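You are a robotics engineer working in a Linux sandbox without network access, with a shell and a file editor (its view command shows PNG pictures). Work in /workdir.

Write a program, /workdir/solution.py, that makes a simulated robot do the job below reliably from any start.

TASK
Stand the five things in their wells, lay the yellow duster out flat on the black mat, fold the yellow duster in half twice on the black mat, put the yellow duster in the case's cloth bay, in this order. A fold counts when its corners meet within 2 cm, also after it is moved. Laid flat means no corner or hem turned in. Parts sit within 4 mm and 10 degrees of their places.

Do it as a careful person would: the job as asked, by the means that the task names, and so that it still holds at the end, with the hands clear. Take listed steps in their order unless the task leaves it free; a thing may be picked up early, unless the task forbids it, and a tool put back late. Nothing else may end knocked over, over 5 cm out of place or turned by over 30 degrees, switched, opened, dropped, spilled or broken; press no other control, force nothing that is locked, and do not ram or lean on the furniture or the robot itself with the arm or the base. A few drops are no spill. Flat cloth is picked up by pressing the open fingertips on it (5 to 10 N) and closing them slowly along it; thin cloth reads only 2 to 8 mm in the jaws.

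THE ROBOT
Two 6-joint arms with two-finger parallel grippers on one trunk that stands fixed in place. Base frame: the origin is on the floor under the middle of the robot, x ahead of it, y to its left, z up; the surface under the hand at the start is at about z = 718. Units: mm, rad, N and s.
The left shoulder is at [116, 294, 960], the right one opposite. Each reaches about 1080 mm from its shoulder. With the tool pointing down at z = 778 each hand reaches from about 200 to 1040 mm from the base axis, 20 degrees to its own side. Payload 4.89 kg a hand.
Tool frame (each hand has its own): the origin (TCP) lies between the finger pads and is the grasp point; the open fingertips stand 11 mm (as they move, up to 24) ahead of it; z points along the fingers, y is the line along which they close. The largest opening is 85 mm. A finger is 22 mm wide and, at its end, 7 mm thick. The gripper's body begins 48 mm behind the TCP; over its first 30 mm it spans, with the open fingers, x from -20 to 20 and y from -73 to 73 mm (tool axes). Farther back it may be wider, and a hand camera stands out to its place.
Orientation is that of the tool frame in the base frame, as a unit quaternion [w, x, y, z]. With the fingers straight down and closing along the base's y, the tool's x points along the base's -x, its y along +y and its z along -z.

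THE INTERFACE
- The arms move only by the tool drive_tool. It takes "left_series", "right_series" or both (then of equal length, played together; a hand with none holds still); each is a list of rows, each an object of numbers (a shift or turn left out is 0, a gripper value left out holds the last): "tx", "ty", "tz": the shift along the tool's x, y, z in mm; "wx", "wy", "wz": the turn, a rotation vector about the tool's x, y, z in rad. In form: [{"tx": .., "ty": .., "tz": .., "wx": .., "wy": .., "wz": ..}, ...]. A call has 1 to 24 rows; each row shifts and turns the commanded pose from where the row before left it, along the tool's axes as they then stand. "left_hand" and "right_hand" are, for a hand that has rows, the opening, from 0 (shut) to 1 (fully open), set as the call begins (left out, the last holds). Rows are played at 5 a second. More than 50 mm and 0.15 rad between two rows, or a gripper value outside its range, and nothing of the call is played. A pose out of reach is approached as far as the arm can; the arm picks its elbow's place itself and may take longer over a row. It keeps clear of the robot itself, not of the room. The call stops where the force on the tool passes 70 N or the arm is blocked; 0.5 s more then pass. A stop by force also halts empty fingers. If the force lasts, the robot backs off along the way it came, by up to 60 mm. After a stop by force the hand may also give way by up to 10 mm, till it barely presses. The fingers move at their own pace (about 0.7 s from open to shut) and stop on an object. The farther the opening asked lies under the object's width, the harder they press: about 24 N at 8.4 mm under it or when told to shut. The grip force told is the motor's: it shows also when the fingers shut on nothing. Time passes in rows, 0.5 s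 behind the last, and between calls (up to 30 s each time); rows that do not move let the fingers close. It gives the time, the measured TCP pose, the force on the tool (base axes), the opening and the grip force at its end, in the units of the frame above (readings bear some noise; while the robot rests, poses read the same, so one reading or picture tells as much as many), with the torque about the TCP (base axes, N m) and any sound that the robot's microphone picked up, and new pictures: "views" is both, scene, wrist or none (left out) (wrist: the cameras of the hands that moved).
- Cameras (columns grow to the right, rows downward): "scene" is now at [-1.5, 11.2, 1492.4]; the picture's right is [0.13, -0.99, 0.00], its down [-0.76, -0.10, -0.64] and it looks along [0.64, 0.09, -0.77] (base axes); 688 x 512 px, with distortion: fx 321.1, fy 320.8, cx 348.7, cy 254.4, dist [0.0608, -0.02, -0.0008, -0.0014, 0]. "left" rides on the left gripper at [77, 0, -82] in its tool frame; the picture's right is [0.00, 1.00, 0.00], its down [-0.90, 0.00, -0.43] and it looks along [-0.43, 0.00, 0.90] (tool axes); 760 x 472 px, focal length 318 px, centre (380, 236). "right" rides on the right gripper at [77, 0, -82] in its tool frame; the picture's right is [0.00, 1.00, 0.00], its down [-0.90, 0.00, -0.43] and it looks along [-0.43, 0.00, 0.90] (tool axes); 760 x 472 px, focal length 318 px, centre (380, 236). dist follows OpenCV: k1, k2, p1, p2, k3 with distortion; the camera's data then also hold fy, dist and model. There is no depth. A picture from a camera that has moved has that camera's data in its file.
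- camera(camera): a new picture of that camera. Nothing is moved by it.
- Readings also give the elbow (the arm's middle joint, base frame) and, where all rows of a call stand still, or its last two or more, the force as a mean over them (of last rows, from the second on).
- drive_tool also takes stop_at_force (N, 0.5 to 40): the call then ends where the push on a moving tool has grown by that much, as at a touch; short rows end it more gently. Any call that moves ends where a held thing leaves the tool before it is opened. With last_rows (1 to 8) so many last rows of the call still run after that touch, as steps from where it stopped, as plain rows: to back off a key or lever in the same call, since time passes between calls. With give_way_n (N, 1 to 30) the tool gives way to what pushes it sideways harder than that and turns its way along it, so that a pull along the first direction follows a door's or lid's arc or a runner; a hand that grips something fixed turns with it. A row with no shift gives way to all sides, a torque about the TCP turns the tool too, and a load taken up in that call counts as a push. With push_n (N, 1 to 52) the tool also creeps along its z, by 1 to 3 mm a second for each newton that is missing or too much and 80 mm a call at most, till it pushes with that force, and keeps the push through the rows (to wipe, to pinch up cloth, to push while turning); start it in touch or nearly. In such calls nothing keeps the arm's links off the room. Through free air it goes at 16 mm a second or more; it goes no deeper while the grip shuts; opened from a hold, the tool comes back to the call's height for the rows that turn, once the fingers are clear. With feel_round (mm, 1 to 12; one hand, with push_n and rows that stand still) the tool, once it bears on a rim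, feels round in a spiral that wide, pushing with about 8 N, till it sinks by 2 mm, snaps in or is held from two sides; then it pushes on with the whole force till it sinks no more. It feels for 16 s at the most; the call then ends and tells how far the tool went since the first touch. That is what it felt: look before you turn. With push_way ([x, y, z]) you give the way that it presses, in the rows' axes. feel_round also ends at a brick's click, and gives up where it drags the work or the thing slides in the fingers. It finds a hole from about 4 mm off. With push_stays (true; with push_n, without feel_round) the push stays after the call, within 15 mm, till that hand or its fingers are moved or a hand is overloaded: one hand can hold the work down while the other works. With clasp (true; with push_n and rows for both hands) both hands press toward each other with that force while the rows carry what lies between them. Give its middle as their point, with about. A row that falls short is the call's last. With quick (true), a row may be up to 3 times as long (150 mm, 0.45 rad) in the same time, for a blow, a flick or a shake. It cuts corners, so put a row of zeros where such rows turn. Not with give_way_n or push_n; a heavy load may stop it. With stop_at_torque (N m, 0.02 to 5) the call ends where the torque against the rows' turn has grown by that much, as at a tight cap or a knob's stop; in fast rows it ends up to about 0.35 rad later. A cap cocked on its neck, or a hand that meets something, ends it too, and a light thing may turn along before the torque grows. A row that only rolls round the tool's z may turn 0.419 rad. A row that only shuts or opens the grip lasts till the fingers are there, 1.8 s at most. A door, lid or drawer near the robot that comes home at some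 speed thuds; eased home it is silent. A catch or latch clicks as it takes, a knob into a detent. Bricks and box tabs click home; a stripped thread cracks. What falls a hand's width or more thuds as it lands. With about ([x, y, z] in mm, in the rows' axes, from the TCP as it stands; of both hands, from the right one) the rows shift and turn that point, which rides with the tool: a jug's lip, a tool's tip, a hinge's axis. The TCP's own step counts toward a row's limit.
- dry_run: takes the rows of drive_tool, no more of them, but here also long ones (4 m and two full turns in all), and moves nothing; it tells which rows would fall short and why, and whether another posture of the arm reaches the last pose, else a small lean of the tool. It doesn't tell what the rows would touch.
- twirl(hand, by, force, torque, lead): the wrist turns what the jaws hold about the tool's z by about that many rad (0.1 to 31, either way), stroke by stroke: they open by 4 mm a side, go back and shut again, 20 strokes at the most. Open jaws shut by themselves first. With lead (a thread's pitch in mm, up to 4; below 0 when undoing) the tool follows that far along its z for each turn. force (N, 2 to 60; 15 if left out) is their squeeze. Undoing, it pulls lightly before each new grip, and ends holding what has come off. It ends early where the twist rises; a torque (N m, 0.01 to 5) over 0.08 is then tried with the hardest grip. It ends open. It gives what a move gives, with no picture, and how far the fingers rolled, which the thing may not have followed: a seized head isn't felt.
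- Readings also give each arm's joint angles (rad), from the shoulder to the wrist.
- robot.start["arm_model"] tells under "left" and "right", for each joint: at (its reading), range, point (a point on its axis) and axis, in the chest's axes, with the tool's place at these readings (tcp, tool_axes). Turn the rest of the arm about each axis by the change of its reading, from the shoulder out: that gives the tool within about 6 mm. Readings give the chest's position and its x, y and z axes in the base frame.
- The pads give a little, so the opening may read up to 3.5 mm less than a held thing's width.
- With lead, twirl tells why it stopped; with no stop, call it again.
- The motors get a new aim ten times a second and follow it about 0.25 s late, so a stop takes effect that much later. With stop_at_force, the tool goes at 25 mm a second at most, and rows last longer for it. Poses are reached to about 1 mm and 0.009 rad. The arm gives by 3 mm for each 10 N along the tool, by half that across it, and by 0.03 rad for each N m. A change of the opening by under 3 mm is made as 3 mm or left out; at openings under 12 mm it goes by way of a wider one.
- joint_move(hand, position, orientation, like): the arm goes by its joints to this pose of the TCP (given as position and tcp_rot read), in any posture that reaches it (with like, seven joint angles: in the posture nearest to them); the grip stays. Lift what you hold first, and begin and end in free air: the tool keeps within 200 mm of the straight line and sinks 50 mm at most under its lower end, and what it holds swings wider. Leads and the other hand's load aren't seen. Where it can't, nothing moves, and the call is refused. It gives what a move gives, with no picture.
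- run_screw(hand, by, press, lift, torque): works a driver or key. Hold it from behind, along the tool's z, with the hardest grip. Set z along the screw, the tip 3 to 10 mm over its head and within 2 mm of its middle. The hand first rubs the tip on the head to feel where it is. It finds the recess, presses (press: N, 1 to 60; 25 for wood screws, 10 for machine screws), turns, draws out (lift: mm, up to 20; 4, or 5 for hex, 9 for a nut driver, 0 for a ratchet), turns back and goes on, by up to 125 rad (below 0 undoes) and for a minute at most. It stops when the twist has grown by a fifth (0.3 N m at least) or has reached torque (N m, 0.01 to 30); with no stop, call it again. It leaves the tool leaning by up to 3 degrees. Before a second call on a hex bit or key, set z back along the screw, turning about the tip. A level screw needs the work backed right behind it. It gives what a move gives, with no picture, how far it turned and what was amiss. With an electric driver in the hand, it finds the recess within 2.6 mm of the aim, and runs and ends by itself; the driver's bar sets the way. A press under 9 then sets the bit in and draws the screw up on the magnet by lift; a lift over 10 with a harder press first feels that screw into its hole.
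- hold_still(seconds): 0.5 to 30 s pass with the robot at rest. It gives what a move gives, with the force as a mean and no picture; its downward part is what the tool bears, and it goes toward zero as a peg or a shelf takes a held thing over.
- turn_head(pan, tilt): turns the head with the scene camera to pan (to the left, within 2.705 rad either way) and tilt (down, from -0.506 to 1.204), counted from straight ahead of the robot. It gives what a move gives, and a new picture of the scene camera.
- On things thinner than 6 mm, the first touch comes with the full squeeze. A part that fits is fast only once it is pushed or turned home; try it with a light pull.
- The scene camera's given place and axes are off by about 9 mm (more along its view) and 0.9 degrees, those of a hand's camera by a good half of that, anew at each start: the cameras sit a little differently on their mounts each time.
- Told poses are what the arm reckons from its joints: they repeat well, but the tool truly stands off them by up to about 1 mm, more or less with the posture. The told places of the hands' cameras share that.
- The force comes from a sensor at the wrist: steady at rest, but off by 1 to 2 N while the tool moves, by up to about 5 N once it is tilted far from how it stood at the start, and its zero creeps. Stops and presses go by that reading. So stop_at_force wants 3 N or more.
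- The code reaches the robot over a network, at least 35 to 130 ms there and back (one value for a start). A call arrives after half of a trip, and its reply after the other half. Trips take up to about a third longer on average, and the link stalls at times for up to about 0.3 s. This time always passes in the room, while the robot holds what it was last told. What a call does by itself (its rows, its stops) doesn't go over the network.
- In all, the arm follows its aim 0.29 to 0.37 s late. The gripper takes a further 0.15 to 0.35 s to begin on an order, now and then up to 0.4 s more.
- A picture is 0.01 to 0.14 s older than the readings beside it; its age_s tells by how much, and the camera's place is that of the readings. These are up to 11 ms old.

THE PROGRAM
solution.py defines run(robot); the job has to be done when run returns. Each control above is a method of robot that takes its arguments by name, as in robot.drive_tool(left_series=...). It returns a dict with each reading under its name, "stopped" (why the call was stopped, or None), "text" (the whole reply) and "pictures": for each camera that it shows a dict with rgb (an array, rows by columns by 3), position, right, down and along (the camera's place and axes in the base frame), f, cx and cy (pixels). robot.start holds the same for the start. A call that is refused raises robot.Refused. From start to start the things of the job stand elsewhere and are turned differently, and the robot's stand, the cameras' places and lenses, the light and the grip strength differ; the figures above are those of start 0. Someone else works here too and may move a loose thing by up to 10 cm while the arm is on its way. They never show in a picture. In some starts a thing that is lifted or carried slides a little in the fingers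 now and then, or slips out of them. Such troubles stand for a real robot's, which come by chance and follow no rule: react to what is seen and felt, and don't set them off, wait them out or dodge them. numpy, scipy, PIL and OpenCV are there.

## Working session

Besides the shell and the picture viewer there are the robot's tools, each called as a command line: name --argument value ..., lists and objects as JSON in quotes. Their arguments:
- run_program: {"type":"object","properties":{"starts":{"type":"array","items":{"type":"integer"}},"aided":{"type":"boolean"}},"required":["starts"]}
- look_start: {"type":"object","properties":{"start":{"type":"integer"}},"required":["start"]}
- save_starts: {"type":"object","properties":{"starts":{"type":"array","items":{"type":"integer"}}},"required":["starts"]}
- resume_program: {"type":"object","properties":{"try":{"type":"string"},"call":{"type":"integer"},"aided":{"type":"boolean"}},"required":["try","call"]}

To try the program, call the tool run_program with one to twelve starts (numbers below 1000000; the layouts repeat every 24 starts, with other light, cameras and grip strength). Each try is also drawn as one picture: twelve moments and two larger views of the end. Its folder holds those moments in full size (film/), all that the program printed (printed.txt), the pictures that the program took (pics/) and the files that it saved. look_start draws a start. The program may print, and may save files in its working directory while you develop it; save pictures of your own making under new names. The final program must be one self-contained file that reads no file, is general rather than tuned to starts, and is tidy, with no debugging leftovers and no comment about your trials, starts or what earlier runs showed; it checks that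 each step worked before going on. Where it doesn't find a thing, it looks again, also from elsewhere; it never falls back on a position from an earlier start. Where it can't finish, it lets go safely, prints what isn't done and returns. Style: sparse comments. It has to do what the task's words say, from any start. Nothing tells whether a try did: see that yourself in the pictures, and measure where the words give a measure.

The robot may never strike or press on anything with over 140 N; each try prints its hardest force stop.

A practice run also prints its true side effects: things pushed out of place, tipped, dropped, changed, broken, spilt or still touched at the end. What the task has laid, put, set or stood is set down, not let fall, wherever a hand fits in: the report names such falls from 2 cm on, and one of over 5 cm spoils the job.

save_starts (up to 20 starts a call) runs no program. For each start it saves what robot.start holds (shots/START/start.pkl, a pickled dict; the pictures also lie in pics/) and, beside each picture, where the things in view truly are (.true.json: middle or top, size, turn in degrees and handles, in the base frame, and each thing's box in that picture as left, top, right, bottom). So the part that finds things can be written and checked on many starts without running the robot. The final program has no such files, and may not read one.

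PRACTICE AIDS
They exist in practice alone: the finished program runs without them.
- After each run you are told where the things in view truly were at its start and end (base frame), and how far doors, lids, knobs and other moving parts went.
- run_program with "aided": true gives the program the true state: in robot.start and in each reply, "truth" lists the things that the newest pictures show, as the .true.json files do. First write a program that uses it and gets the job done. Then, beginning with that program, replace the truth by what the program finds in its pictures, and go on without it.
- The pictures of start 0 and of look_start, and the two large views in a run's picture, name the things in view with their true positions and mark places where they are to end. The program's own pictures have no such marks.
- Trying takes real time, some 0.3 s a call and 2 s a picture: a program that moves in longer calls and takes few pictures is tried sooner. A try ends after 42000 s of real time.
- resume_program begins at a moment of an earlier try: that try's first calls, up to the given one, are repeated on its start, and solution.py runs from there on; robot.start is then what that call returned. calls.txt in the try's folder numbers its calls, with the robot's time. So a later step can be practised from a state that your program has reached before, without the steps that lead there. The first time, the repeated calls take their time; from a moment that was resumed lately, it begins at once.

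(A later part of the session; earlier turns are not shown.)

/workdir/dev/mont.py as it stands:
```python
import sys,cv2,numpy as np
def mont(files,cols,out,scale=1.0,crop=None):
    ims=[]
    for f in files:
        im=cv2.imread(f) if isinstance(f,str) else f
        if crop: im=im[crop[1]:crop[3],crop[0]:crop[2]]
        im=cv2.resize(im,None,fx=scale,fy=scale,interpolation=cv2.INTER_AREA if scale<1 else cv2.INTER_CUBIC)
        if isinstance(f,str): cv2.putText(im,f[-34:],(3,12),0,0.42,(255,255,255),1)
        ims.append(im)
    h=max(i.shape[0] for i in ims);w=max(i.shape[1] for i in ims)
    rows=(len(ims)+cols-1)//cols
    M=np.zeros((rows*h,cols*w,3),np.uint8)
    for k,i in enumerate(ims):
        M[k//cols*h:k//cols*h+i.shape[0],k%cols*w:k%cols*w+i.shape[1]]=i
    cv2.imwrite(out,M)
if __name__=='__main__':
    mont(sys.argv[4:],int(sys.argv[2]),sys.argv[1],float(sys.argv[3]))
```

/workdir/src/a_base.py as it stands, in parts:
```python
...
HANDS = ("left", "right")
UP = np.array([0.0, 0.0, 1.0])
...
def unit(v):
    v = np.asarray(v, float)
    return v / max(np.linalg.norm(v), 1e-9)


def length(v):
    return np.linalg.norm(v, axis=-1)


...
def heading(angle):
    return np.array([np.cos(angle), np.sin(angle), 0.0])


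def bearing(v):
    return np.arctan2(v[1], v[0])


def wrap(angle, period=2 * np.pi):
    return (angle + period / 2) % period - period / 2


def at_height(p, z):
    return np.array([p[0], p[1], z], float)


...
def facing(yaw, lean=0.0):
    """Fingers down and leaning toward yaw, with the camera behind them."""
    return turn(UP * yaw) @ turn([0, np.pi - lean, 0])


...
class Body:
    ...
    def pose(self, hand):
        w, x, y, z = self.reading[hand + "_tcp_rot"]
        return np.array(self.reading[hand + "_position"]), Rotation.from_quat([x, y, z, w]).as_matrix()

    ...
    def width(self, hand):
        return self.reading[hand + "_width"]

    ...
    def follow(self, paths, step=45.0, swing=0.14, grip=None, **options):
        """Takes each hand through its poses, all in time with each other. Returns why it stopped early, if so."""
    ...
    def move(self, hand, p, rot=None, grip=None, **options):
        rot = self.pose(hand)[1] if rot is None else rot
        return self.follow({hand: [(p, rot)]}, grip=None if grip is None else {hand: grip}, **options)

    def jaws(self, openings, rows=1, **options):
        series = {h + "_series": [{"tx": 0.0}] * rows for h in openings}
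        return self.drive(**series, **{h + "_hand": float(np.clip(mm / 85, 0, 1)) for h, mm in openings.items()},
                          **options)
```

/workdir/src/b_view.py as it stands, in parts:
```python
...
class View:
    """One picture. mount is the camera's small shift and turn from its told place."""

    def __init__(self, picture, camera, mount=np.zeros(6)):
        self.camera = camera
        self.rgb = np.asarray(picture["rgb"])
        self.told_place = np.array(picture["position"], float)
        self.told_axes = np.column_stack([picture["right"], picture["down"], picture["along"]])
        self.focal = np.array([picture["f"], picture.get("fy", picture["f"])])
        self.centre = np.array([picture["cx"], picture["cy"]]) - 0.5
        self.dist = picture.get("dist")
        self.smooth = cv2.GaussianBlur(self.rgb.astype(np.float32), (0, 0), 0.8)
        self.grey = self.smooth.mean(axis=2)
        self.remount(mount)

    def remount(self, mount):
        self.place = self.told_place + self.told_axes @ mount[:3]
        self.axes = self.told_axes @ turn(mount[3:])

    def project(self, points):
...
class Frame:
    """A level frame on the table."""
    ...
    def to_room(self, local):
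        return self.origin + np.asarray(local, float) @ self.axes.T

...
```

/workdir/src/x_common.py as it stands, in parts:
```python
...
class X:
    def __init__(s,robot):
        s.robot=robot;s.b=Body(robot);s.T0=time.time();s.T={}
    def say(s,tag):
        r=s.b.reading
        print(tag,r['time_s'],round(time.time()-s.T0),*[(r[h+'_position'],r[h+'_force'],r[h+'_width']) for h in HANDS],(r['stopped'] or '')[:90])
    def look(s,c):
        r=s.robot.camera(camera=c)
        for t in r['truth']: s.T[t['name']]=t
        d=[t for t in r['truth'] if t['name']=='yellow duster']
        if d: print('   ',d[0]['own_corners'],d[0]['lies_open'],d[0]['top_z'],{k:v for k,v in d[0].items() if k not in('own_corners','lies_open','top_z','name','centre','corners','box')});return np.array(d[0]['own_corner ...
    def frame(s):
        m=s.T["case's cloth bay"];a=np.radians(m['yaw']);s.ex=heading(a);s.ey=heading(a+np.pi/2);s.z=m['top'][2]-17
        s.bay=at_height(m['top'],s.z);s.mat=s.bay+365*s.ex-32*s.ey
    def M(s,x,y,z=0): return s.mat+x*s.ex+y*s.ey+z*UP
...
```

View /workdir/dev/m1.png

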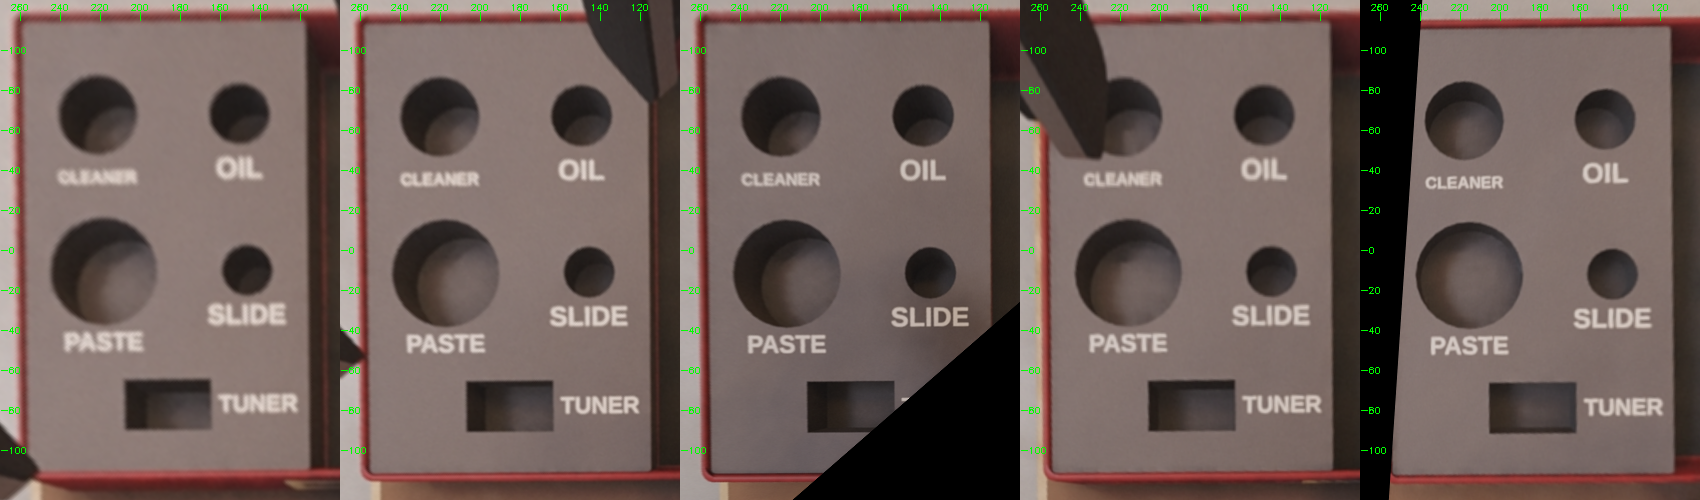

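```bash
cd /workdir && cat >> src/b_view.py <<'E'


def find_edges(view, points, outward, reach, image=None, least=3.0):
    """Looks along each outward direction for a dark-to-light edge. Gives pixels, their normals and which were found."""
    image = view.grey if image is None else image
    pixels = view.project(points)
    ahead = view.project(points + outward) - pixels
    tangents = view.project(points + np.cross(UP, outward)) - pixels
    normals = tangents[:, ::-1] * [1, -1] / np.maximum(length(tangents), 1e-9)[:, None]
    normals *= np.sign(np.sum(normals * ahead, axis=1))[:, None]
    steps = np.arange(-reach - 1, reach + 1.01, 0.25)
    lines = np.clip(pixels[:, None] + steps[:, None] * normals[:, None], -9, 9999).astype(np.float32)
    profile = cv2.remap(image, lines, None, cv2.INTER_CUBIC)
    slope = ndimage.gaussian_filter1d(profile, 2.5, axis=1, order=1, mode="nearest") * 4
    best = slope.argmax(axis=1)
    seen = cv2.remap(view.clear.astype(np.uint8), lines, None, cv2.INTER_NEAREST).all(axis=1)
    found = seen & (slope.max(axis=1) > least) & (np.abs(steps[best]) < reach)
    return pixels + steps[best][:, None] * normals, normals, found
E
python3 - <<'E'
s=open('/workdir/src/b_view.py').read()
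s=s.replace('''        self.remount(mount)

''','''        self.clear = self.free_of_fingers(opening)
        self.remount(mount)

    def free_of_fingers(self, opening):
        clear = np.zeros(self.grey.shape, np.uint8)
        clear[2:-2, 2:-2] = 1
        if self.camera != "scene":
            gap = opening * 1.37
            outline = np.array([(gap - 16, 40), (gap + 42, 40), (gap * 1.4 + 75, 110), (gap * 1.4 + 190, 150),
                                (390, 180), (390, 240), (gap * 1.6 - 25, 240), (gap * 1.4 - 25, 200), (gap - 22, 105)])
            for side in (-1, 1):
                cv2.fillPoly(clear, [np.int32(outline * [side, 1] + self.centre)], 0)
        return clear > 0

''',1).replace("mount=np.zeros(6)):","mount=np.zeros(6), opening=85.0):")
open('/workdir/src/b_view.py','w').write(s)
E
cat > dev/t1.py <<'E'
exec(open('/workdir/src/a_base.py').read()+open('/workdir/src/b_view.py').read())
import pickle
np.set_printoptions(suppress=True,precision=2,linewidth=150)
log=pickle.load(open('/workdir/runs/003_start0/log.pkl','rb'))
V=[View(r['pictures']['left'],'left') for r in log if 'left' in r['pictures']]
F=Frame([895,266,718],np.radians(-131))
x=np.array([0]*6+[41,-219,66,39.5,-148,66,30.5,-216,-12,53.5,-145,-12,25.5,-184,-78,43.5,25.5],float)
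def model(x):
    P=[];N=[];a=np.linspace(0,2*np.pi,32,endpoint=False);n=np.c_[np.cos(a),np.sin(a),0*a]
    for k in range(4):
        cx,cy,d=x[7+3*k:10+3*k];P.append([cx,cy,x[6]]+n*d/2);N.append(n)
    cx,cy,w,h=x[19:23];t=np.linspace(-.38,.38,8)
    for s in(-1,1):
        P.append(np.c_[cx+t*w,0*t+cy+s*h/2,0*t+x[6]]);N.append(np.tile([0,s,0],(8,1)))
        P.append(np.c_[0*t+cx+s*w/2,cy+t*h,0*t+x[6]]);N.append(np.tile([s,0,0],(8,1)))
    return F.to_room(np.vstack(P)),np.vstack(N)@F.axes.T
sc=np.array([1,1,1,.001,.001,.001])
for reach in (7,4,2,2):
    obs=[find_edges(v,*model(x),reach) for v in V]
    def res(x):
        P,_=model(x);r=[]
        for v,(px,n,f) in zip(V,obs):
            v.remount(x[:6]*sc);r.append(((v.project(P)-px)*n).sum(1)[f])
        return np.concatenate(r+[x[:6]/5])
    o=optimize.least_squares(res,x,loss='soft_l1',f_scale=.5);x=o.x;print(x,np.std(o.fun),len(o.fun))
P,_=model(x)
for v,(px,n,f) in zip(V,obs):
    r=((v.project(P)-px)*n).sum(1)[f];print(f.sum(),np.linalg.lstsq(np.c_[n[f],np.ones(f.sum())],r)[0],r.std().round(2))
E
cd dev; python3 t1.py
```

```text
[  -0.52    0.61    0.27    3.9     1.94    6.45   43.08 -217.7    64.61   38.73 -147.82   64.84   29.58 -215.39  -12.36   52.8  -144.6   -12.15
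   24.85 -184.29  -78.04   43.09   25.13] 0.9921935267126724 1041
[  -0.51    0.55    0.37    3.99    1.91    6.42   42.91 -217.74   64.67   38.78 -147.82   64.88   29.69 -215.42  -12.32   52.81 -144.62  -12.12
   24.89 -184.33  -78.07   43.06   25.13] 0.27561200369235134 1052
[  -0.5     0.54    0.39    4.02    1.88    6.36   42.88 -217.75   64.68   38.79 -147.82   64.89   29.69 -215.44  -12.31   52.79 -144.63  -12.12
   24.88 -184.34  -78.06   43.06   25.13] 0.25295318869760464 1070
[  -0.5     0.54    0.4     4.01    1.89    6.39   42.89 -217.75   64.67   38.77 -147.82   64.9    29.69 -215.42  -12.31   52.8  -144.63  -12.12
   24.88 -184.33  -78.06   43.06   25.14] 0.2538168337569059 1070
160 [-0.09  0.01  0.28] 0.26
158 [ 0.04 -0.12  0.15] 0.15
151 [-0.06  0.08  0.05] 0.14
154 [-0.1  -0.02 -0.12] 0.2
137 [ 0.35 -0.07  0.05] 0.28
160 [-0.04  0.04 -0.11] 0.16
60 [-0.08 -0.1   0.11] 0.16
84 [-0.06  0.13  0.13] 0.31
```

```bash
cd /workdir
sed -n 12,20p runs/006_start0/calls.txt
python3 - <<'E'
s=open('/workdir/src/x_common.py').read()
s=s.replace("        s.robot=robot;","        if 'arm_model' not in robot.start: print('no model');robot.start['arm_model']=pickle.load(open('/workdir/shots/0/start.pkl','rb'))['arm_model']\n        s.robot=robot;")
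s+='''    def pinch2(s,T,w=40,n=6):
        b=s.b
        for hh,kw in ((70,dict(grip={h:w for h in T})),(33,{})):
            b.follow({h:[(at_height(p,s.z+hh),R)] for h,(p,R) in T.items()},**kw)
        b.follow({h:[(at_height(p,s.z+26),R)] for h,(p,R) in T.items()})
        b.jaws({h:w for h in T},rows=3,push_n=n);s.say('press')
        b.jaws({h:0 for h in T},rows=5,push_n=n);s.say('pinch')
    def over(s):
        b=s.b
        b.follow({'left':[(np.array([500,400,1000.]),facing(0))],'right':[(s.M(45,0,400),facing(bearing(-s.ex)))]})
        return s.look('right')
'''
open('/workdir/src/x_common.py','w').write(s)
E
cat > src/x_exp3.py <<'E'
def run(robot):
    x=X(robot);b=x.b
    C=x.look('scene');x.frame();z=x.z
    Rl=facing(bearing(x.ey),0)
    Rr=facing(bearing(x.ex-x.ey)-np.pi/2+np.pi,0)
    Rr=facing(bearing(x.ey)-0.6,0)
    b.follow({'left':[(x.M(200,-110,370),Rl)],'right':[(x.M(200,110,370),Rr)]},step=30);x.say('both');x.look('scene');x.look('right')
    w=138
    P=[(330,370),(330,250),(270,120),(150,60),(-130,40)]
    b.follow({'left':[(x.M(u,-w,h),Rl) for u,h in P[:4]],'right':[(x.M(u,w,h),Rr) for u,h in P[:4]]},step=30);x.say('laid');x.look('scene')
    b.follow({'left':[(x.M(u,-w,h),Rl) for u,h in P[4:]],'right':[(x.M(u,w,h),Rr) for u,h in P[4:]]},step=30);x.say('laid');x.look('scene')
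    b.jaws({'left':40,'right':40},rows=3)
    b.follow({h:[(b.pose(h)[0]+UP*100,b.pose(h)[1])] for h in HANDS})
    C=x.over()
E
cat src/a_base.py src/x_common.py src/x_exp3.py > solution.py
```

```text
12 16.9 s camera
13 19.2 s drive_tool
14 19.2 s camera
15 22.3 s drive_tool
16 22.4 s camera
17 25.4 s drive_tool
18 25.4 s camera
19 26.8 s drive_tool
20 27.8 s drive_tool
```

resume_program --try "006_start0" --call 15 --aided true

```text
start 0: the program ran to its end; ended at 41 s after 12 calls; force stops 0; side effects: none; picture: runs/007_start0/film.png
truly, at the start (base frame, mm): brass slide middle [732.0, 296.0, 760.0], turned -53.0 degrees; fret paste tin middle [839.0, 545.0, 750.0], turned -25.0 degrees; pocket tuner middle [684.0, 355.0, 753.0], turned -10.0 degrees; gloss cleaner bottle middle [836.0, 437.0, 772.0], turned -57.0 degrees; string oil bottle middle [755.0, 453.0, 764.0], turned 154.0 degrees; yellow duster middle [658.0, 19.0, 735.0], its own corners [[586.0, -24.0, 719.0], [665.0, 39.0, 719.0], [799.0, 54.0, 719.0], [643.0, -82.0, 719.0]], 31% lying open; case's cloth bay top [895.0, 266.0, 735.0], turned -131.0 degrees
truly, at the end (base frame, mm): brass slide middle [732.0, 296.0, 760.0], turned -53.0 degrees; fret paste tin middle [839.0, 545.0, 750.0], turned -25.0 degrees; pocket tuner middle [684.0, 355.0, 753.0], turned -10.0 degrees; gloss cleaner bottle middle [836.0, 437.0, 772.0], turned -57.0 degrees; string oil bottle middle [755.0, 453.0, 764.0], turned 154.0 degrees; yellow duster middle [637.0, -6.0, 719.0], its own corners [[614.0, 217.0, 722.0], [420.0, -29.0, 727.0], [666.0, -228.0, 719.0], [833.0, 19.0, 736.0]], 99% lying open; black mat top [631.0, 11.0, 718.0], turned 49.0 degrees; case's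 cloth bay top [895.0, 266.0, 735.0], turned -131.0 degrees; coiled lead middle [923.0, -248.0, 1278.0], turned -131.0 degrees
    [[636.0, 3.0, 894.0], [657.0, -82.0, 754.0], [636.0, -129.0, 890.0], [649.0, -73.0, 1163.0]] 0.13 1175.0 {}
both 25.4 18 ([416.3, -65.6, 1087.9], [0.0, -0.7, -0.8], 1.6) ([583.1, -211.7, 1087.3], [0.2, 0.8, 0.0], 2.3) 
    [[411.0, -61.0, 1074.0], [404.0, -69.0, 760.0], [583.0, -300.0, 789.0], [582.0, -210.0, 1062.0]] 0.15 1075.0 {}
    [[411.0, -61.0, 1074.0], [404.0, -70.0, 760.0], [596.0, -299.0, 789.0], [582.0, -210.0, 1062.0]] 0.14 1075.0 {}
laid 30.3 47 ([429.1, -12.4, 777.1], [0.2, -1.0, 0.0], 1.6) ([638.0, -190.2, 777.8], [0.3, 0.4, -0.1], 2.3) 
    [[423.0, -8.0, 763.0], [373.0, -88.0, 498.0], [617.0, -286.0, 514.0], [637.0, -189.0, 753.0]] 0.33 765.0 {}
laid 33.1 65 ([612.2, 201.6, 758.1], [0.5, -0.5, -0.2], 1.6) ([820.7, 18.4, 757.7], [0.1, 0.2, -0.2], 2.3) 
    [[606.0, 206.0, 744.0], [420.0, -29.0, 727.0], [666.0, -228.0, 719.0], [820.0, 20.0, 733.0]] 0.98 745.0 {}
    [[614.0, 217.0, 722.0], [420.0, -29.0, 727.0], [666.0, -228.0, 719.0], [833.0, 19.0, 736.0]] 0.99 736.0 {}
```

```bash
cd /workdir && tail -3 runs/007_start0/calls.txt; python3 dev/mont.py dev/m1.png 2 0.9 $(ls runs/007_start0/pics/*right.png | tail -2)
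```

```text
25 36.5 s drive_tool
26 40.5 s drive_tool
27 40.6 s camera
```

View /workdir/dev/m1.png

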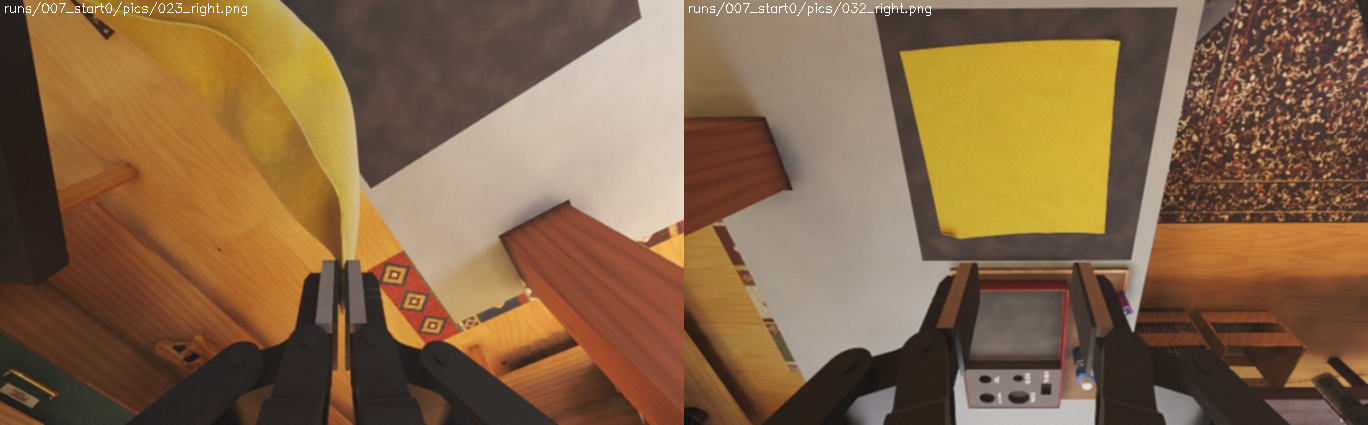

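```bash
cd /workdir
cat > src/x_exp4.py <<'E'
def run(robot):
    x=X(robot);b=x.b
    C=x.look('scene');x.frame();z=x.z
    L=lambda C:print('  L',((C-x.mat)@np.c_[x.ex,x.ey,UP]).round().tolist())
    L(C)
    out=unit(-x.ex+x.ey);R=facing(bearing(out));c=at_height(C[3],z)
    b.move('right',c-out*45+UP*70,R,grip=0);x.look('right')
    b.move('right',c-out*45+UP*28,R)
    b.move('right',c+out*30+UP*28,R,step=8);x.say('stroke')
    b.move('right',c+UP*70,R);C=x.look('right');L(C)
    R=facing(bearing(x.ey))
    b.move('right',c+UP*100,R)
    side={'left':x.ey,'right':-x.ey}
    S={'left':at_height(C[1],z),'right':at_height(C[2],z)};G={'left':at_height(C[0],z),'right':at_height(C[3],z)}
    b.follow({h:[(S[h]+UP*150,R)] for h in HANDS})
    x.pinch2({h:(S[h]+side[h]*14-x.ex*5,R) for h in HANDS},w=26)
    x.look('left');L(x.look('right'))
    paths={}
    for h in HANDS:
        a=S[h]+side[h]*15-x.ex*5;g=G[h]+side[h]*15+x.ex*12
        paths[h]=[((a+g)/2+(a-g)/2*np.cos(t)+UP*(32+115*np.sin(t)),R) for t in np.linspace(0,np.pi,11)]
    b.follow({h:p[:6] for h,p in paths.items()},step=25);x.say('mid');L(x.look('right'))
    b.follow({h:p[6:] for h,p in paths.items()},step=25);x.say('end');x.look('left');L(x.look('right'))
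    b.jaws({'left':36,'right':36},rows=3)
    b.follow({h:[(b.pose(h)[0]+UP*50,b.pose(h)[1])] for h in HANDS});x.look('left');L(x.look('right'))
    L(x.over())
E
cat src/a_base.py src/x_common.py src/x_exp4.py > solution.py
```

```text
(no output)
```

resume_program --try "007_start0" --call 27 --aided true

```text
start 0: the program ran to its end; ended at 72 s after 27 calls; force stops 0; side effects: none; picture: runs/008_start0/film.png
truly, at the start (base frame, mm): brass slide middle [732.0, 296.0, 760.0], turned -53.0 degrees; fret paste tin middle [839.0, 545.0, 750.0], turned -25.0 degrees; pocket tuner middle [684.0, 355.0, 753.0], turned -10.0 degrees; gloss cleaner bottle middle [836.0, 437.0, 772.0], turned -57.0 degrees; string oil bottle middle [755.0, 453.0, 764.0], turned 154.0 degrees; yellow duster middle [658.0, 19.0, 735.0], its own corners [[586.0, -24.0, 719.0], [665.0, 39.0, 719.0], [799.0, 54.0, 719.0], [643.0, -82.0, 719.0]], 31% lying open; case's cloth bay top [895.0, 266.0, 735.0], turned -131.0 degrees
truly, at the end (base frame, mm): brass slide middle [732.0, 296.0, 760.0], turned -53.0 degrees; fret paste tin middle [839.0, 545.0, 750.0], turned -25.0 degrees; pocket tuner middle [684.0, 355.0, 753.0], turned -10.0 degrees; gloss cleaner bottle middle [836.0, 437.0, 772.0], turned -57.0 degrees; string oil bottle middle [755.0, 453.0, 764.0], turned 154.0 degrees; yellow duster middle [680.0, 62.0, 724.0], its own corners [[670.0, 251.0, 720.0], [639.0, 215.0, 722.0], [733.0, -74.0, 720.0], [848.0, -4.0, 734.0]], 57% lying open; black mat top [631.0, 11.0, 718.0], turned 49.0 degrees; case's cloth bay top [895.0, 266.0, 735.0], turned -131.0 degrees; coiled lead middle [923.0, -248.0, 1278.0], turned -131.0 degrees
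    [[614.0, 217.0, 722.0], [420.0, -29.0, 727.0], [666.0, -228.0, 719.0], [833.0, 19.0, 736.0]] 0.99 736.0 {}
  L [[-144.0, -148.0, 4.0], [169.0, -133.0, 9.0], [158.0, 183.0, 1.0], [-138.0, 147.0, 18.0]]
    [[614.0, 217.0, 722.0], [420.0, -29.0, 727.0], [666.0, -228.0, 719.0], [833.0, 19.0, 736.0]] 0.99 736.0 {}
stroke 47.0 14 ([500.4, 399.3, 1000.8], [0.7, -0.5, -0.4], 39.8) ([862.1, 22.0, 746.1], [-0.1, 0.1, 0.1], 0.0) 
    [[635.0, 221.0, 721.0], [445.0, -26.0, 727.0], [690.0, -224.0, 719.0], [873.0, 24.0, 735.0]] 0.99 735.0 {}
  L [[-160.0, -135.0, 3.0], [151.0, -116.0, 9.0], [139.0, 199.0, 1.0], [-168.0, 174.0, 17.0]]
press 57.3 31 ([459.4, -31.0, 742.8], [-1.6, 1.1, 8.1], 26.1) ([683.2, -210.5, 742.9], [-0.7, 0.9, 7.5], 26.5) 
pinch 59.7 44 ([459.9, -32.5, 746.6], [0.3, -2.2, 6.9], 2.3) ([683.5, -210.8, 743.4], [1.1, 0.6, 6.0], 0.0) 
    [[631.0, 217.0, 720.0], [453.0, -26.0, 734.0], [691.0, -224.0, 718.0], [870.0, 18.0, 735.0]] 0.99 735.0 {}
    [[631.0, 217.0, 720.0], [453.0, -26.0, 734.0], [691.0, -224.0, 718.0], [870.0, 18.0, 735.0]] 0.99 735.0 {}
  L [[-155.0, -135.0, 2.0], [145.0, -110.0, 16.0], [139.0, 200.0, 0.0], [-161.0, 176.0, 17.0]]
mid 62.8 60 ([549.2, 86.0, 860.8], [0.0, -0.6, -1.0], 1.6) ([766.9, -93.0, 861.5], [0.1, 0.1, 0.1], 0.0) 
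    [[663.0, 243.0, 720.0], [542.0, 92.0, 848.0], [716.0, -124.0, 720.0], [852.0, -1.0, 735.0]] 0.74 848.0 {}
  L [[-195.0, -128.0, 2.0], [-2.0, -120.0, 130.0], [47.0, 153.0, 2.0], [-135.0, 175.0, 17.0]]
end 65.6 70 ([638.7, 201.4, 750.7], [1.4, -0.1, 2.8], 1.6) ([855.2, 25.3, 750.7], [-0.1, 0.3, 0.2], 0.0) 
    [[669.0, 251.0, 720.0], [632.0, 208.0, 738.0], [733.0, -74.0, 720.0], [848.0, -3.0, 735.0]] 0.56 754.0 {}
    [[669.0, 251.0, 720.0], [631.0, 207.0, 738.0], [733.0, -74.0, 720.0], [848.0, -3.0, 735.0]] 0.56 754.0 {}
  L [[-205.0, -129.0, 2.0], [-147.0, -129.0, 20.0], [-2.0, 133.0, 2.0], [-131.0, 173.0, 17.0]]
    [[670.0, 251.0, 720.0], [639.0, 215.0, 722.0], [733.0, -74.0, 720.0], [848.0, -4.0, 734.0]] 0.57 755.0 {}
    [[670.0, 251.0, 720.0], [639.0, 215.0, 722.0], [733.0, -74.0, 720.0], [848.0, -4.0, 734.0]] 0.57 755.0 {}
  L [[-206.0, -128.0, 2.0], [-159.0, -128.0, 4.0], [-2.0, 133.0, 2.0], [-130.0, 174.0, 16.0]]
    [[670.0, 251.0, 720.0], [639.0, 215.0, 722.0], [733.0, -74.0, 720.0], [848.0, -4.0, 734.0]] 0.57 755.0 {}
  L [[-206.0, -128.0, 2.0], [-159.0, -128.0, 4.0], [-2.0, 133.0, 2.0], [-130.0, 174.0, 16.0]]
```

```bash
cd /workdir && d=$(ls -d runs/* | tail -1); tail -1 $d/calls.txt; python3 dev/mont.py dev/m1.png 4 0.55 $(ls $d/pics/*.png | grep -v scene | tail -10)
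```

```text
54 72.2 s camera
```

View /workdir/dev/m1.png

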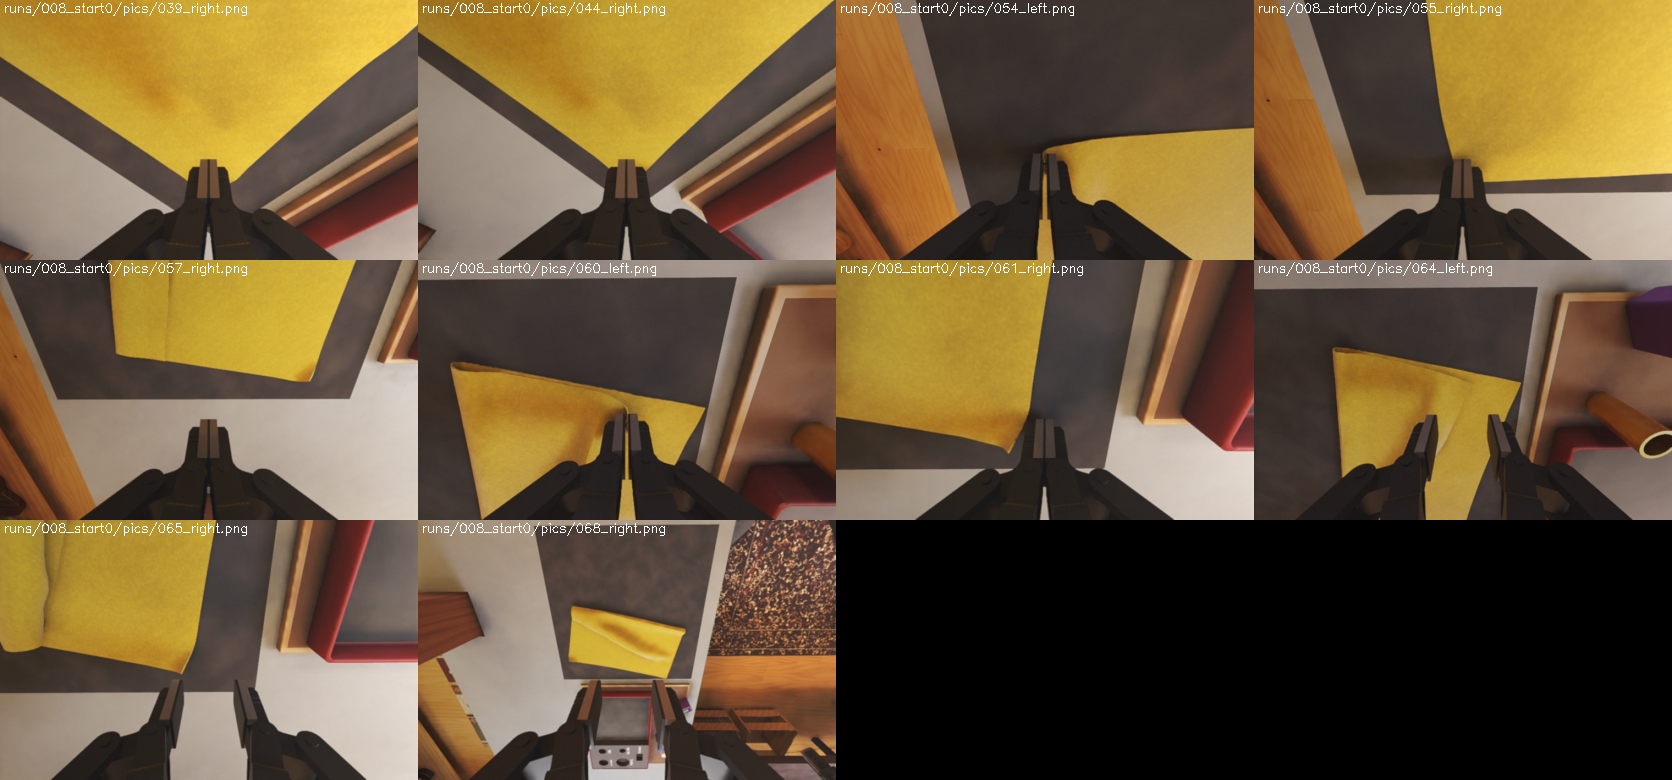

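```bash
cd /workdir && cat > src/x_exp5.py <<'E'
def run(robot):
    x=X(robot);b=x.b
    import io,contextlib
    def T(c='right'):
        with contextlib.redirect_stdout(io.StringIO()): return x.look(c)
    C=T('scene');x.frame();z=x.z
    R=facing(bearing(x.ey))
    b.follow({h:[(at_height(C[i],z+150),R)] for h,i in zip(HANDS,(1,2))})
    for idx,ang,w,off,hr in VAR:
        C=T();print('VAR',idx,ang,w,off,hr);tg={};F={}
        for h,i in zip(HANDS,idx):
            sx=-np.sign((C[i]-x.mat)@x.ex);sy=-np.sign((C[i]-x.mat)@x.ey)
            F[h]=np.c_[sx*x.ex,sy*x.ey,UP]
            d=F[h]@heading(np.radians(ang));yaw=bearing(x.ey)+wrap(bearing(d)-np.pi/2-bearing(x.ey)-0.1,np.pi)+0.1
            tg[h]=(at_height(C[i],z)+F[h]@[*off,0],facing(yaw))
        rel=lambda C:print('   ',[(((C[i]-tg[h][0])@F[h]).round().tolist(),b.width(h),round(b.pose(h)[0][2]-z,1)) for h,i in zip(HANDS,idx)])
        rel(C)
        with contextlib.redirect_stdout(io.StringIO()): x.pinch2(tg,w=w)
        rel(T())
        b.follow({h:[(p+UP*70,R)] for h,(p,R) in tg.items()});T('left');rel(T())
        b.follow({h:[(p+UP*hr,R)] for h,(p,R) in tg.items()})
        b.jaws({'left':w,'right':w},rows=2)
        b.follow({h:[(p+UP*90,R)] for h,(p,R) in tg.items()});T('left');rel(T())
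VAR=[((1,2),45,44,(10,10),36),((0,3),45,44,(10,10),36),((1,2),0,50,(15,14),36),((0,3),90,50,(14,15),36)]
E
cat src/a_base.py src/x_common.py src/x_exp5.py > solution.py
```

```text
(no output)
```

resume_program --try "007_start0" --call 27 --aided true

```text
start 0: the program ran to its end; ended at 114 s after 62 calls; force stops 0; side effects: none; picture: runs/009_start0/film.png
truly, at the start (base frame, mm): brass slide middle [732.0, 296.0, 760.0], turned -53.0 degrees; fret paste tin middle [839.0, 545.0, 750.0], turned -25.0 degrees; pocket tuner middle [684.0, 355.0, 753.0], turned -10.0 degrees; gloss cleaner bottle middle [836.0, 437.0, 772.0], turned -57.0 degrees; string oil bottle middle [755.0, 453.0, 764.0], turned 154.0 degrees; yellow duster middle [658.0, 19.0, 735.0], its own corners [[586.0, -24.0, 719.0], [665.0, 39.0, 719.0], [799.0, 54.0, 719.0], [643.0, -82.0, 719.0]], 31% lying open; case's cloth bay top [895.0, 266.0, 735.0], turned -131.0 degrees
truly, at the end (base frame, mm): brass slide middle [732.0, 296.0, 760.0], turned -53.0 degrees; pocket tuner middle [684.0, 355.0, 753.0], turned -10.0 degrees; string oil bottle middle [755.0, 453.0, 764.0], turned 154.0 degrees; yellow duster middle [620.0, 4.0, 719.0], its own corners [[602.0, 225.0, 723.0], [412.0, -12.0, 724.0], [639.0, -216.0, 719.0], [812.0, 15.0, 742.0]], 98% lying open; black mat top [631.0, 11.0, 718.0], turned 49.0 degrees; care case job board middle [897.0, 357.0, 724.0], turned -131.0 degrees; care case middle [941.0, 319.0, 746.0], turned -131.0 degrees
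VAR (1, 2) 45 44 (10, 10) 36
    [([-10.0, -10.0, 9.0], 39.8, np.float64(150.8)), ([-10.0, -10.0, 1.0], 40.6, np.float64(149.9))]
    [([-0.0, 4.0, 13.0], 2.3, np.float64(25.6)), ([-4.0, 8.0, 0.0], 0.0, np.float64(25.8))]
    [([-1.0, 1.0, 57.0], 2.3, np.float64(69.6)), ([-31.0, 11.0, 1.0], 0.0, np.float64(69.4))]
    [([-19.0, -16.0, 9.0], 44.9, np.float64(89.6)), ([-31.0, 11.0, 1.0], 44.5, np.float64(90.4))]
VAR (0, 3) 45 44 (10, 10) 36
    [([-10.0, -10.0, 3.0], 44.9, np.float64(89.6)), ([-10.0, -10.0, 18.0], 44.5, np.float64(90.4))]
    [([-1.0, 3.0, 14.0], 2.0, np.float64(25.4)), ([1.0, 1.0, 14.0], 3.9, np.float64(25.4))]
    [([0.0, 1.0, 55.0], 2.0, np.float64(66.1)), ([1.0, -1.0, 56.0], 4.3, np.float64(66.6))]
    [([-25.0, -8.0, 12.0], 44.1, np.float64(88.7)), ([-33.0, -7.0, 12.0], 43.7, np.float64(90.7))]
VAR (1, 2) 0 50 (15, 14) 36
    [([-15.0, -14.0, 9.0], 44.1, np.float64(88.7)), ([-15.0, -14.0, 1.0], 43.7, np.float64(90.7))]
    [([-2.0, -7.0, 0.0], 2.7, np.float64(25.5)), ([-0.0, -16.0, 3.0], 2.7, np.float64(25.6))]
    [([-8.0, -7.0, 41.0], 2.7, np.float64(67.7)), ([-0.0, -16.0, 45.0], 2.7, np.float64(67.7))]
    [([-39.0, -12.0, 2.0], 50.3, np.float64(89.5)), ([-36.0, -17.0, 1.0], 50.3, np.float64(89.4))]
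VAR (0, 3) 90 50 (14, 15) 36
    [([-14.0, -15.0, 7.0], 50.3, np.float64(89.5)), ([-14.0, -15.0, 12.0], 50.3, np.float64(89.4))]
    [([-4.0, 4.0, 23.0], 4.7, np.float64(25.4)), ([-6.0, 3.0, 26.0], 2.3, np.float64(25.6))]
    [([8.0, -0.0, 55.0], 3.1, np.float64(67.2)), ([-6.0, 2.0, 66.0], 2.3, np.float64(65.8))]
    [([-34.0, -18.0, 5.0], 49.9, np.float64(86.5)), ([-10.0, -7.0, 24.0], 49.5, np.float64(91.9))]
```

```bash
cd /workdir && d=$(ls -d runs/* | tail -1); python3 - <<E
import sys,glob;sys.path.insert(0,'dev')
from mont import mont
f=[x for x in sorted(glob.glob('$d/pics/*.png')) if 'scene' not in x][-24:]
mont([x for i,x in enumerate(f) if i%6>=2],4,'dev/m1.png',0.9,(200,170,560,420))
E
echo 'VAR=[((1,2),0,50,(15,14),36),((0,3),0,40,(10,14),36),((1,2),45,34,(6,6),30),((0,3),45,60,(17,17),36)]' >> solution.py
```

```text
(no output)
```

View /workdir/dev/m1.png

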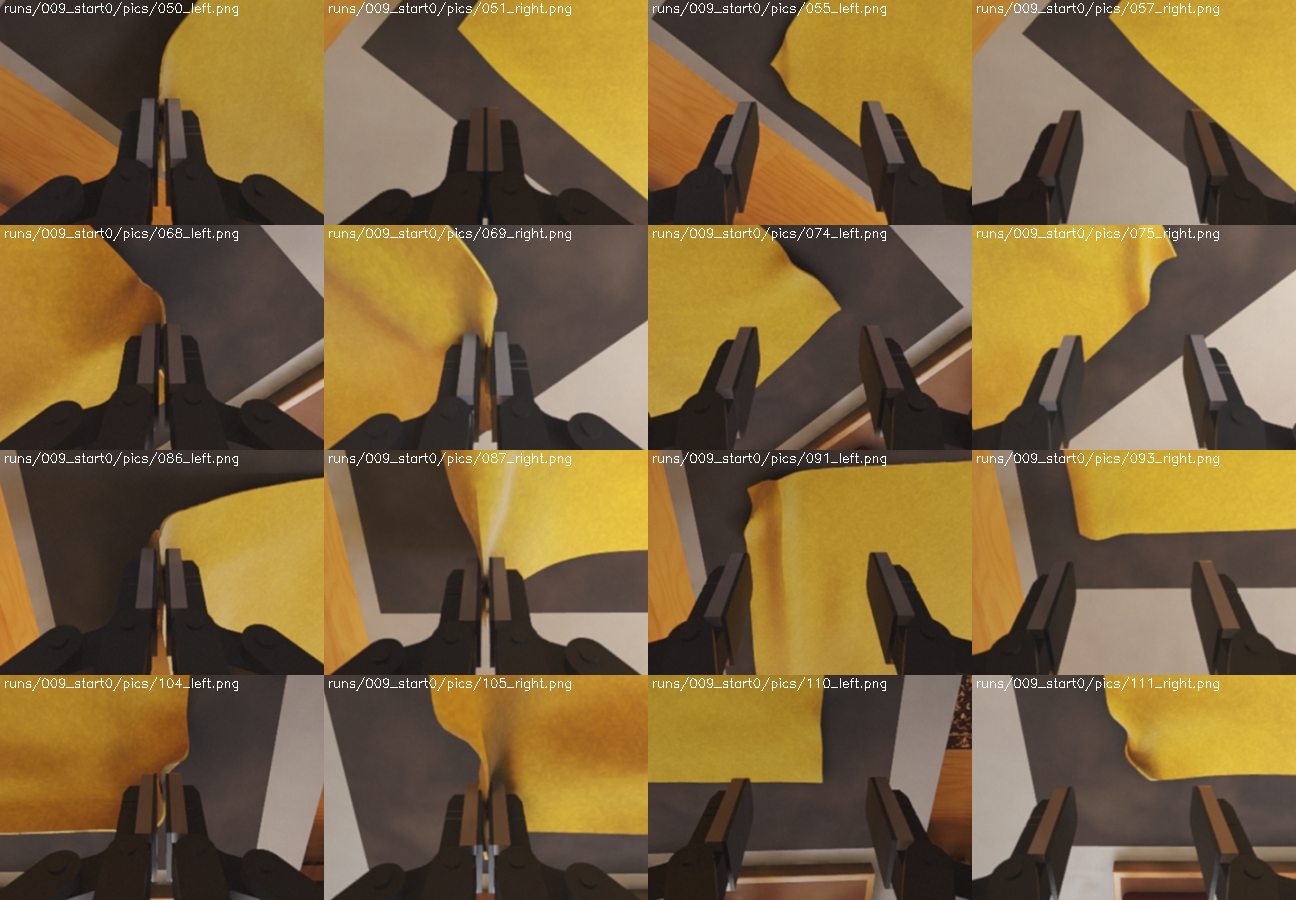

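resume_program --try "007_start0" --call 27 --aided true

```text
start 0: the program ran to its end; ended at 103 s after 62 calls; force stops 0; side effects: none; picture: runs/010_start0/film.png
truly, at the start (base frame, mm): brass slide middle [732.0, 296.0, 760.0], turned -53.0 degrees; fret paste tin middle [839.0, 545.0, 750.0], turned -25.0 degrees; pocket tuner middle [684.0, 355.0, 753.0], turned -10.0 degrees; gloss cleaner bottle middle [836.0, 437.0, 772.0], turned -57.0 degrees; string oil bottle middle [755.0, 453.0, 764.0], turned 154.0 degrees; yellow duster middle [658.0, 19.0, 735.0], its own corners [[586.0, -24.0, 719.0], [665.0, 39.0, 719.0], [799.0, 54.0, 719.0], [643.0, -82.0, 719.0]], 31% lying open; case's cloth bay top [895.0, 266.0, 735.0], turned -131.0 degrees
truly, at the end (base frame, mm): pocket tuner middle [684.0, 355.0, 753.0], turned -10.0 degrees; string oil bottle middle [755.0, 453.0, 764.0], turned 154.0 degrees; yellow duster middle [627.0, -3.0, 719.0], its own corners [[596.0, 202.0, 736.0], [418.0, -33.0, 729.0], [662.0, -217.0, 719.0], [799.0, 11.0, 733.0]], 96% lying open; black mat top [631.0, 11.0, 718.0], turned 49.0 degrees; care case job board middle [897.0, 357.0, 724.0], turned -131.0 degrees; care case middle [941.0, 319.0, 746.0], turned -131.0 degrees
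VAR (1, 2) 0 50 (15, 14) 36
    [([-15.0, -14.0, 9.0], 39.8, np.float64(150.8)), ([-15.0, -14.0, 1.0], 40.6, np.float64(149.9))]
    [([0.0, -7.0, 16.0], 2.3, np.float64(25.4)), ([1.0, -11.0, 1.0], 2.3, np.float64(25.5))]
    [([-1.0, -9.0, 57.0], 2.3, np.float64(67.3)), ([-1.0, -11.0, 43.0], 2.3, np.float64(67.4))]
    [([-49.0, -9.0, 6.0], 49.5, np.float64(90.2)), ([-31.0, -13.0, 1.0], 50.3, np.float64(89.5))]
VAR (0, 3) 0 40 (10, 14) 36
    [([-10.0, -14.0, 2.0], 49.5, np.float64(90.2)), ([-10.0, -14.0, 18.0], 50.3, np.float64(89.5))]
    [([1.0, -5.0, 14.0], 2.3, np.float64(25.4)), ([-1.0, -4.0, 15.0], 4.3, np.float64(26.0))]
    [([0.0, -6.0, 55.0], 2.3, np.float64(67.0)), ([-0.0, -3.0, 56.0], 3.5, np.float64(65.8))]
    [([-19.0, -8.0, 14.0], 40.6, np.float64(89.5)), ([-31.0, -4.0, 20.0], 40.6, np.float64(89.8))]
VAR (1, 2) 45 34 (6, 6) 30
    [([-6.0, -6.0, 7.0], 40.6, np.float64(89.5)), ([-6.0, -6.0, 1.0], 40.6, np.float64(89.8))]
    [([-0.0, 4.0, 8.0], 2.0, np.float64(25.5)), ([-3.0, 2.0, 0.0], 0.0, np.float64(25.5))]
    [([-1.0, -1.0, 49.0], 2.0, np.float64(67.1)), ([-28.0, 8.0, 1.0], 0.0, np.float64(67.6))]
    [([-17.0, -17.0, 11.0], 33.9, np.float64(89.5)), ([-28.0, 8.0, 1.0], 33.9, np.float64(89.3))]
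VAR (0, 3) 45 60 (17, 17) 36
    [([-17.0, -17.0, 11.0], 33.9, np.float64(89.5)), ([-17.0, -17.0, 20.0], 33.9, np.float64(89.3))]
    [([-3.0, 4.0, 14.0], 9.8, np.float64(25.3)), ([2.0, -2.0, 11.0], 3.5, np.float64(28.1))]
    [([-2.0, -0.0, 56.0], 9.4, np.float64(66.8)), ([3.0, -5.0, 50.0], 3.5, np.float64(66.0))]
    [([-36.0, -3.0, 18.0], 60.1, np.float64(90.4)), ([-9.0, -16.0, 15.0], 60.5, np.float64(90.8))]
```

```bash
cd /workdir
cat >> src/x_common.py <<'E'
    def L(s,c='right',tag=''):
        import io,contextlib
        with contextlib.redirect_stdout(io.StringIO()): C=s.look(c)
        if not hasattr(s,'mat'): s.frame()
        if C is None: return
        d=s.T['yellow duster']
        print(tag,((C-s.mat)@np.c_[s.ex,s.ey,UP]).round().astype(int).tolist(),d['lies_open'],d['top_z']-s.z,[(((s.b.pose(h)[0]-s.mat)@np.c_[s.ex,s.ey,UP]).round().astype(int).tolist(),s.b.width(h)) for h in HANDS],(s.b.reading['stopped'] or '')[:150])
        return C
    def say(s,t): pass
E
cat > src/x_exp4.py <<'E'
def run(robot):
    x=X(robot);b=x.b
    C=x.L('scene');z=x.z
    R=facing(bearing(x.ey))
    side={'left':x.ey,'right':-x.ey}
    S={'left':at_height(C[1],z),'right':at_height(C[2],z)}
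    b.follow({h:[(S[h]+UP*150,R)] for h in HANDS})
    x.pinch2({h:(S[h]+side[h]*16-x.ex*15,R) for h in HANDS},w=50)
    C=x.L(tag='pinched');G={'left':at_height(C[0],z),'right':at_height(C[3],z)}
    paths={}
    for h in HANDS:
        a=S[h]+side[h]*18-x.ex*15;g=G[h]+side[h]*10+x.ex*28
        paths[h]=[((a+g)/2+(a-g)/2*np.cos(t)+UP*(36+105*np.sin(t)),R) for t in np.linspace(0,np.pi,11)]
    b.follow({h:p[:3] for h,p in paths.items()},step=25);x.L()
    b.follow({h:p[3:6] for h,p in paths.items()},step=25);x.L('left')
    b.follow({h:p[6:9] for h,p in paths.items()},step=25);x.L('left')
    b.follow({h:p[9:] for h,p in paths.items()},step=25);x.L('left','end')
    b.jaws({'left':60,'right':60},rows=3);x.L('left')
    b.follow({h:[(b.pose(h)[0]+UP*50,b.pose(h)[1])] for h in HANDS});x.L('left');x.L()
    x.over()
E
cat src/a_base.py src/x_common.py src/x_exp4.py > solution.py
```

```text
(no output)
```

resume_program --try "007_start0" --call 27 --aided true

```text
start 0: the program ran to its end; ended at 66 s after 23 calls; force stops 0; side effects: none; picture: runs/011_start0/film.png
truly, at the start (base frame, mm): brass slide middle [732.0, 296.0, 760.0], turned -53.0 degrees; fret paste tin middle [839.0, 545.0, 750.0], turned -25.0 degrees; pocket tuner middle [684.0, 355.0, 753.0], turned -10.0 degrees; gloss cleaner bottle middle [836.0, 437.0, 772.0], turned -57.0 degrees; string oil bottle middle [755.0, 453.0, 764.0], turned 154.0 degrees; yellow duster middle [658.0, 19.0, 735.0], its own corners [[586.0, -24.0, 719.0], [665.0, 39.0, 719.0], [799.0, 54.0, 719.0], [643.0, -82.0, 719.0]], 31% lying open; case's cloth bay top [895.0, 266.0, 735.0], turned -131.0 degrees
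truly, at the end (base frame, mm): brass slide middle [732.0, 296.0, 760.0], turned -53.0 degrees; fret paste tin middle [839.0, 545.0, 750.0], turned -25.0 degrees; pocket tuner middle [684.0, 355.0, 753.0], turned -10.0 degrees; gloss cleaner bottle middle [836.0, 437.0, 772.0], turned -57.0 degrees; string oil bottle middle [755.0, 453.0, 764.0], turned 154.0 degrees; yellow duster middle [660.0, 57.0, 721.0], its own corners [[594.0, 214.0, 720.0], [534.0, 142.0, 722.0], [797.0, -20.0, 723.0], [819.0, 5.0, 731.0]], 46% lying open; black mat top [631.0, 11.0, 718.0], turned 49.0 degrees; case's cloth bay top [895.0, 266.0, 735.0], turned -131.0 degrees; coiled lead middle [923.0, -248.0, 1278.0], turned -131.0 degrees
 [[-144, -148, 4], [169, -133, 9], [158, 183, 1], [-138, 147, 18]] 0.99 18.0 [([-207, -354, 283], 39.8), ([45, 0, 400], 40.6)] 
pinched [[-111, -159, 2], [154, -125, 15], [143, 181, 1], [-118, 143, 18]] 0.92 27.0 [([154, -116, 25], 2.7), ([143, 168, 25], 2.3)] 
 [[-112, -160, 2], [133, -128, 84], [121, 175, 71], [-116, 141, 18]] 0.85 96.0 [([132, -119, 94], 2.7), ([121, 161, 95], 2.3)] 
 [[-120, -159, 2], [36, -141, 131], [27, 162, 117], [-112, 140, 18]] 0.55 146.0 [([36, -133, 141], 2.7), ([26, 149, 141], 2.3)] 
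 [[-127, -161, 2], [-61, -155, 87], [-69, 150, 74], [-108, 139, 18]] 0.46 99.0 [([-61, -146, 97], 2.7), ([-69, 137, 98], 2.3)] 
end [[-128, -160, 3], [-83, -159, 26], [-90, 145, 11], [-109, 140, 18]] 0.45 39.0 [([-83, -149, 36], 2.7), ([-90, 132, 36], 2.3)] 
 [[-128, -161, 2], [-56, -150, 42], [-85, 146, 5], [-118, 146, 13]] 0.46 42.0 [([-83, -149, 36], 60.1), ([-90, 132, 35], 60.8)] 
 [[-128, -161, 2], [-35, -159, 4], [-85, 146, 5], [-118, 146, 13]] 0.46 20.0 [([-83, -149, 86], 60.1), ([-90, 132, 86], 60.8)] 
 [[-128, -161, 2], [-35, -159, 4], [-85, 146, 5], [-118, 146, 13]] 0.46 20.0 [([-83, -149, 86], 60.1), ([-90, 132, 86], 60.8)] 
    [[594.0, 214.0, 720.0], [534.0, 142.0, 722.0], [797.0, -20.0, 723.0], [819.0, 5.0, 731.0]] 0.46 738.0 {}
```

```bash
cd /workdir && d=$(ls -d runs/* | tail -1); tail -1 $d/calls.txt; python3 dev/mont.py dev/m1.png 3 0.55 $(ls $d/pics/*.png | grep -v scene | tail -6)
```

```text
50 66.4 s camera
```

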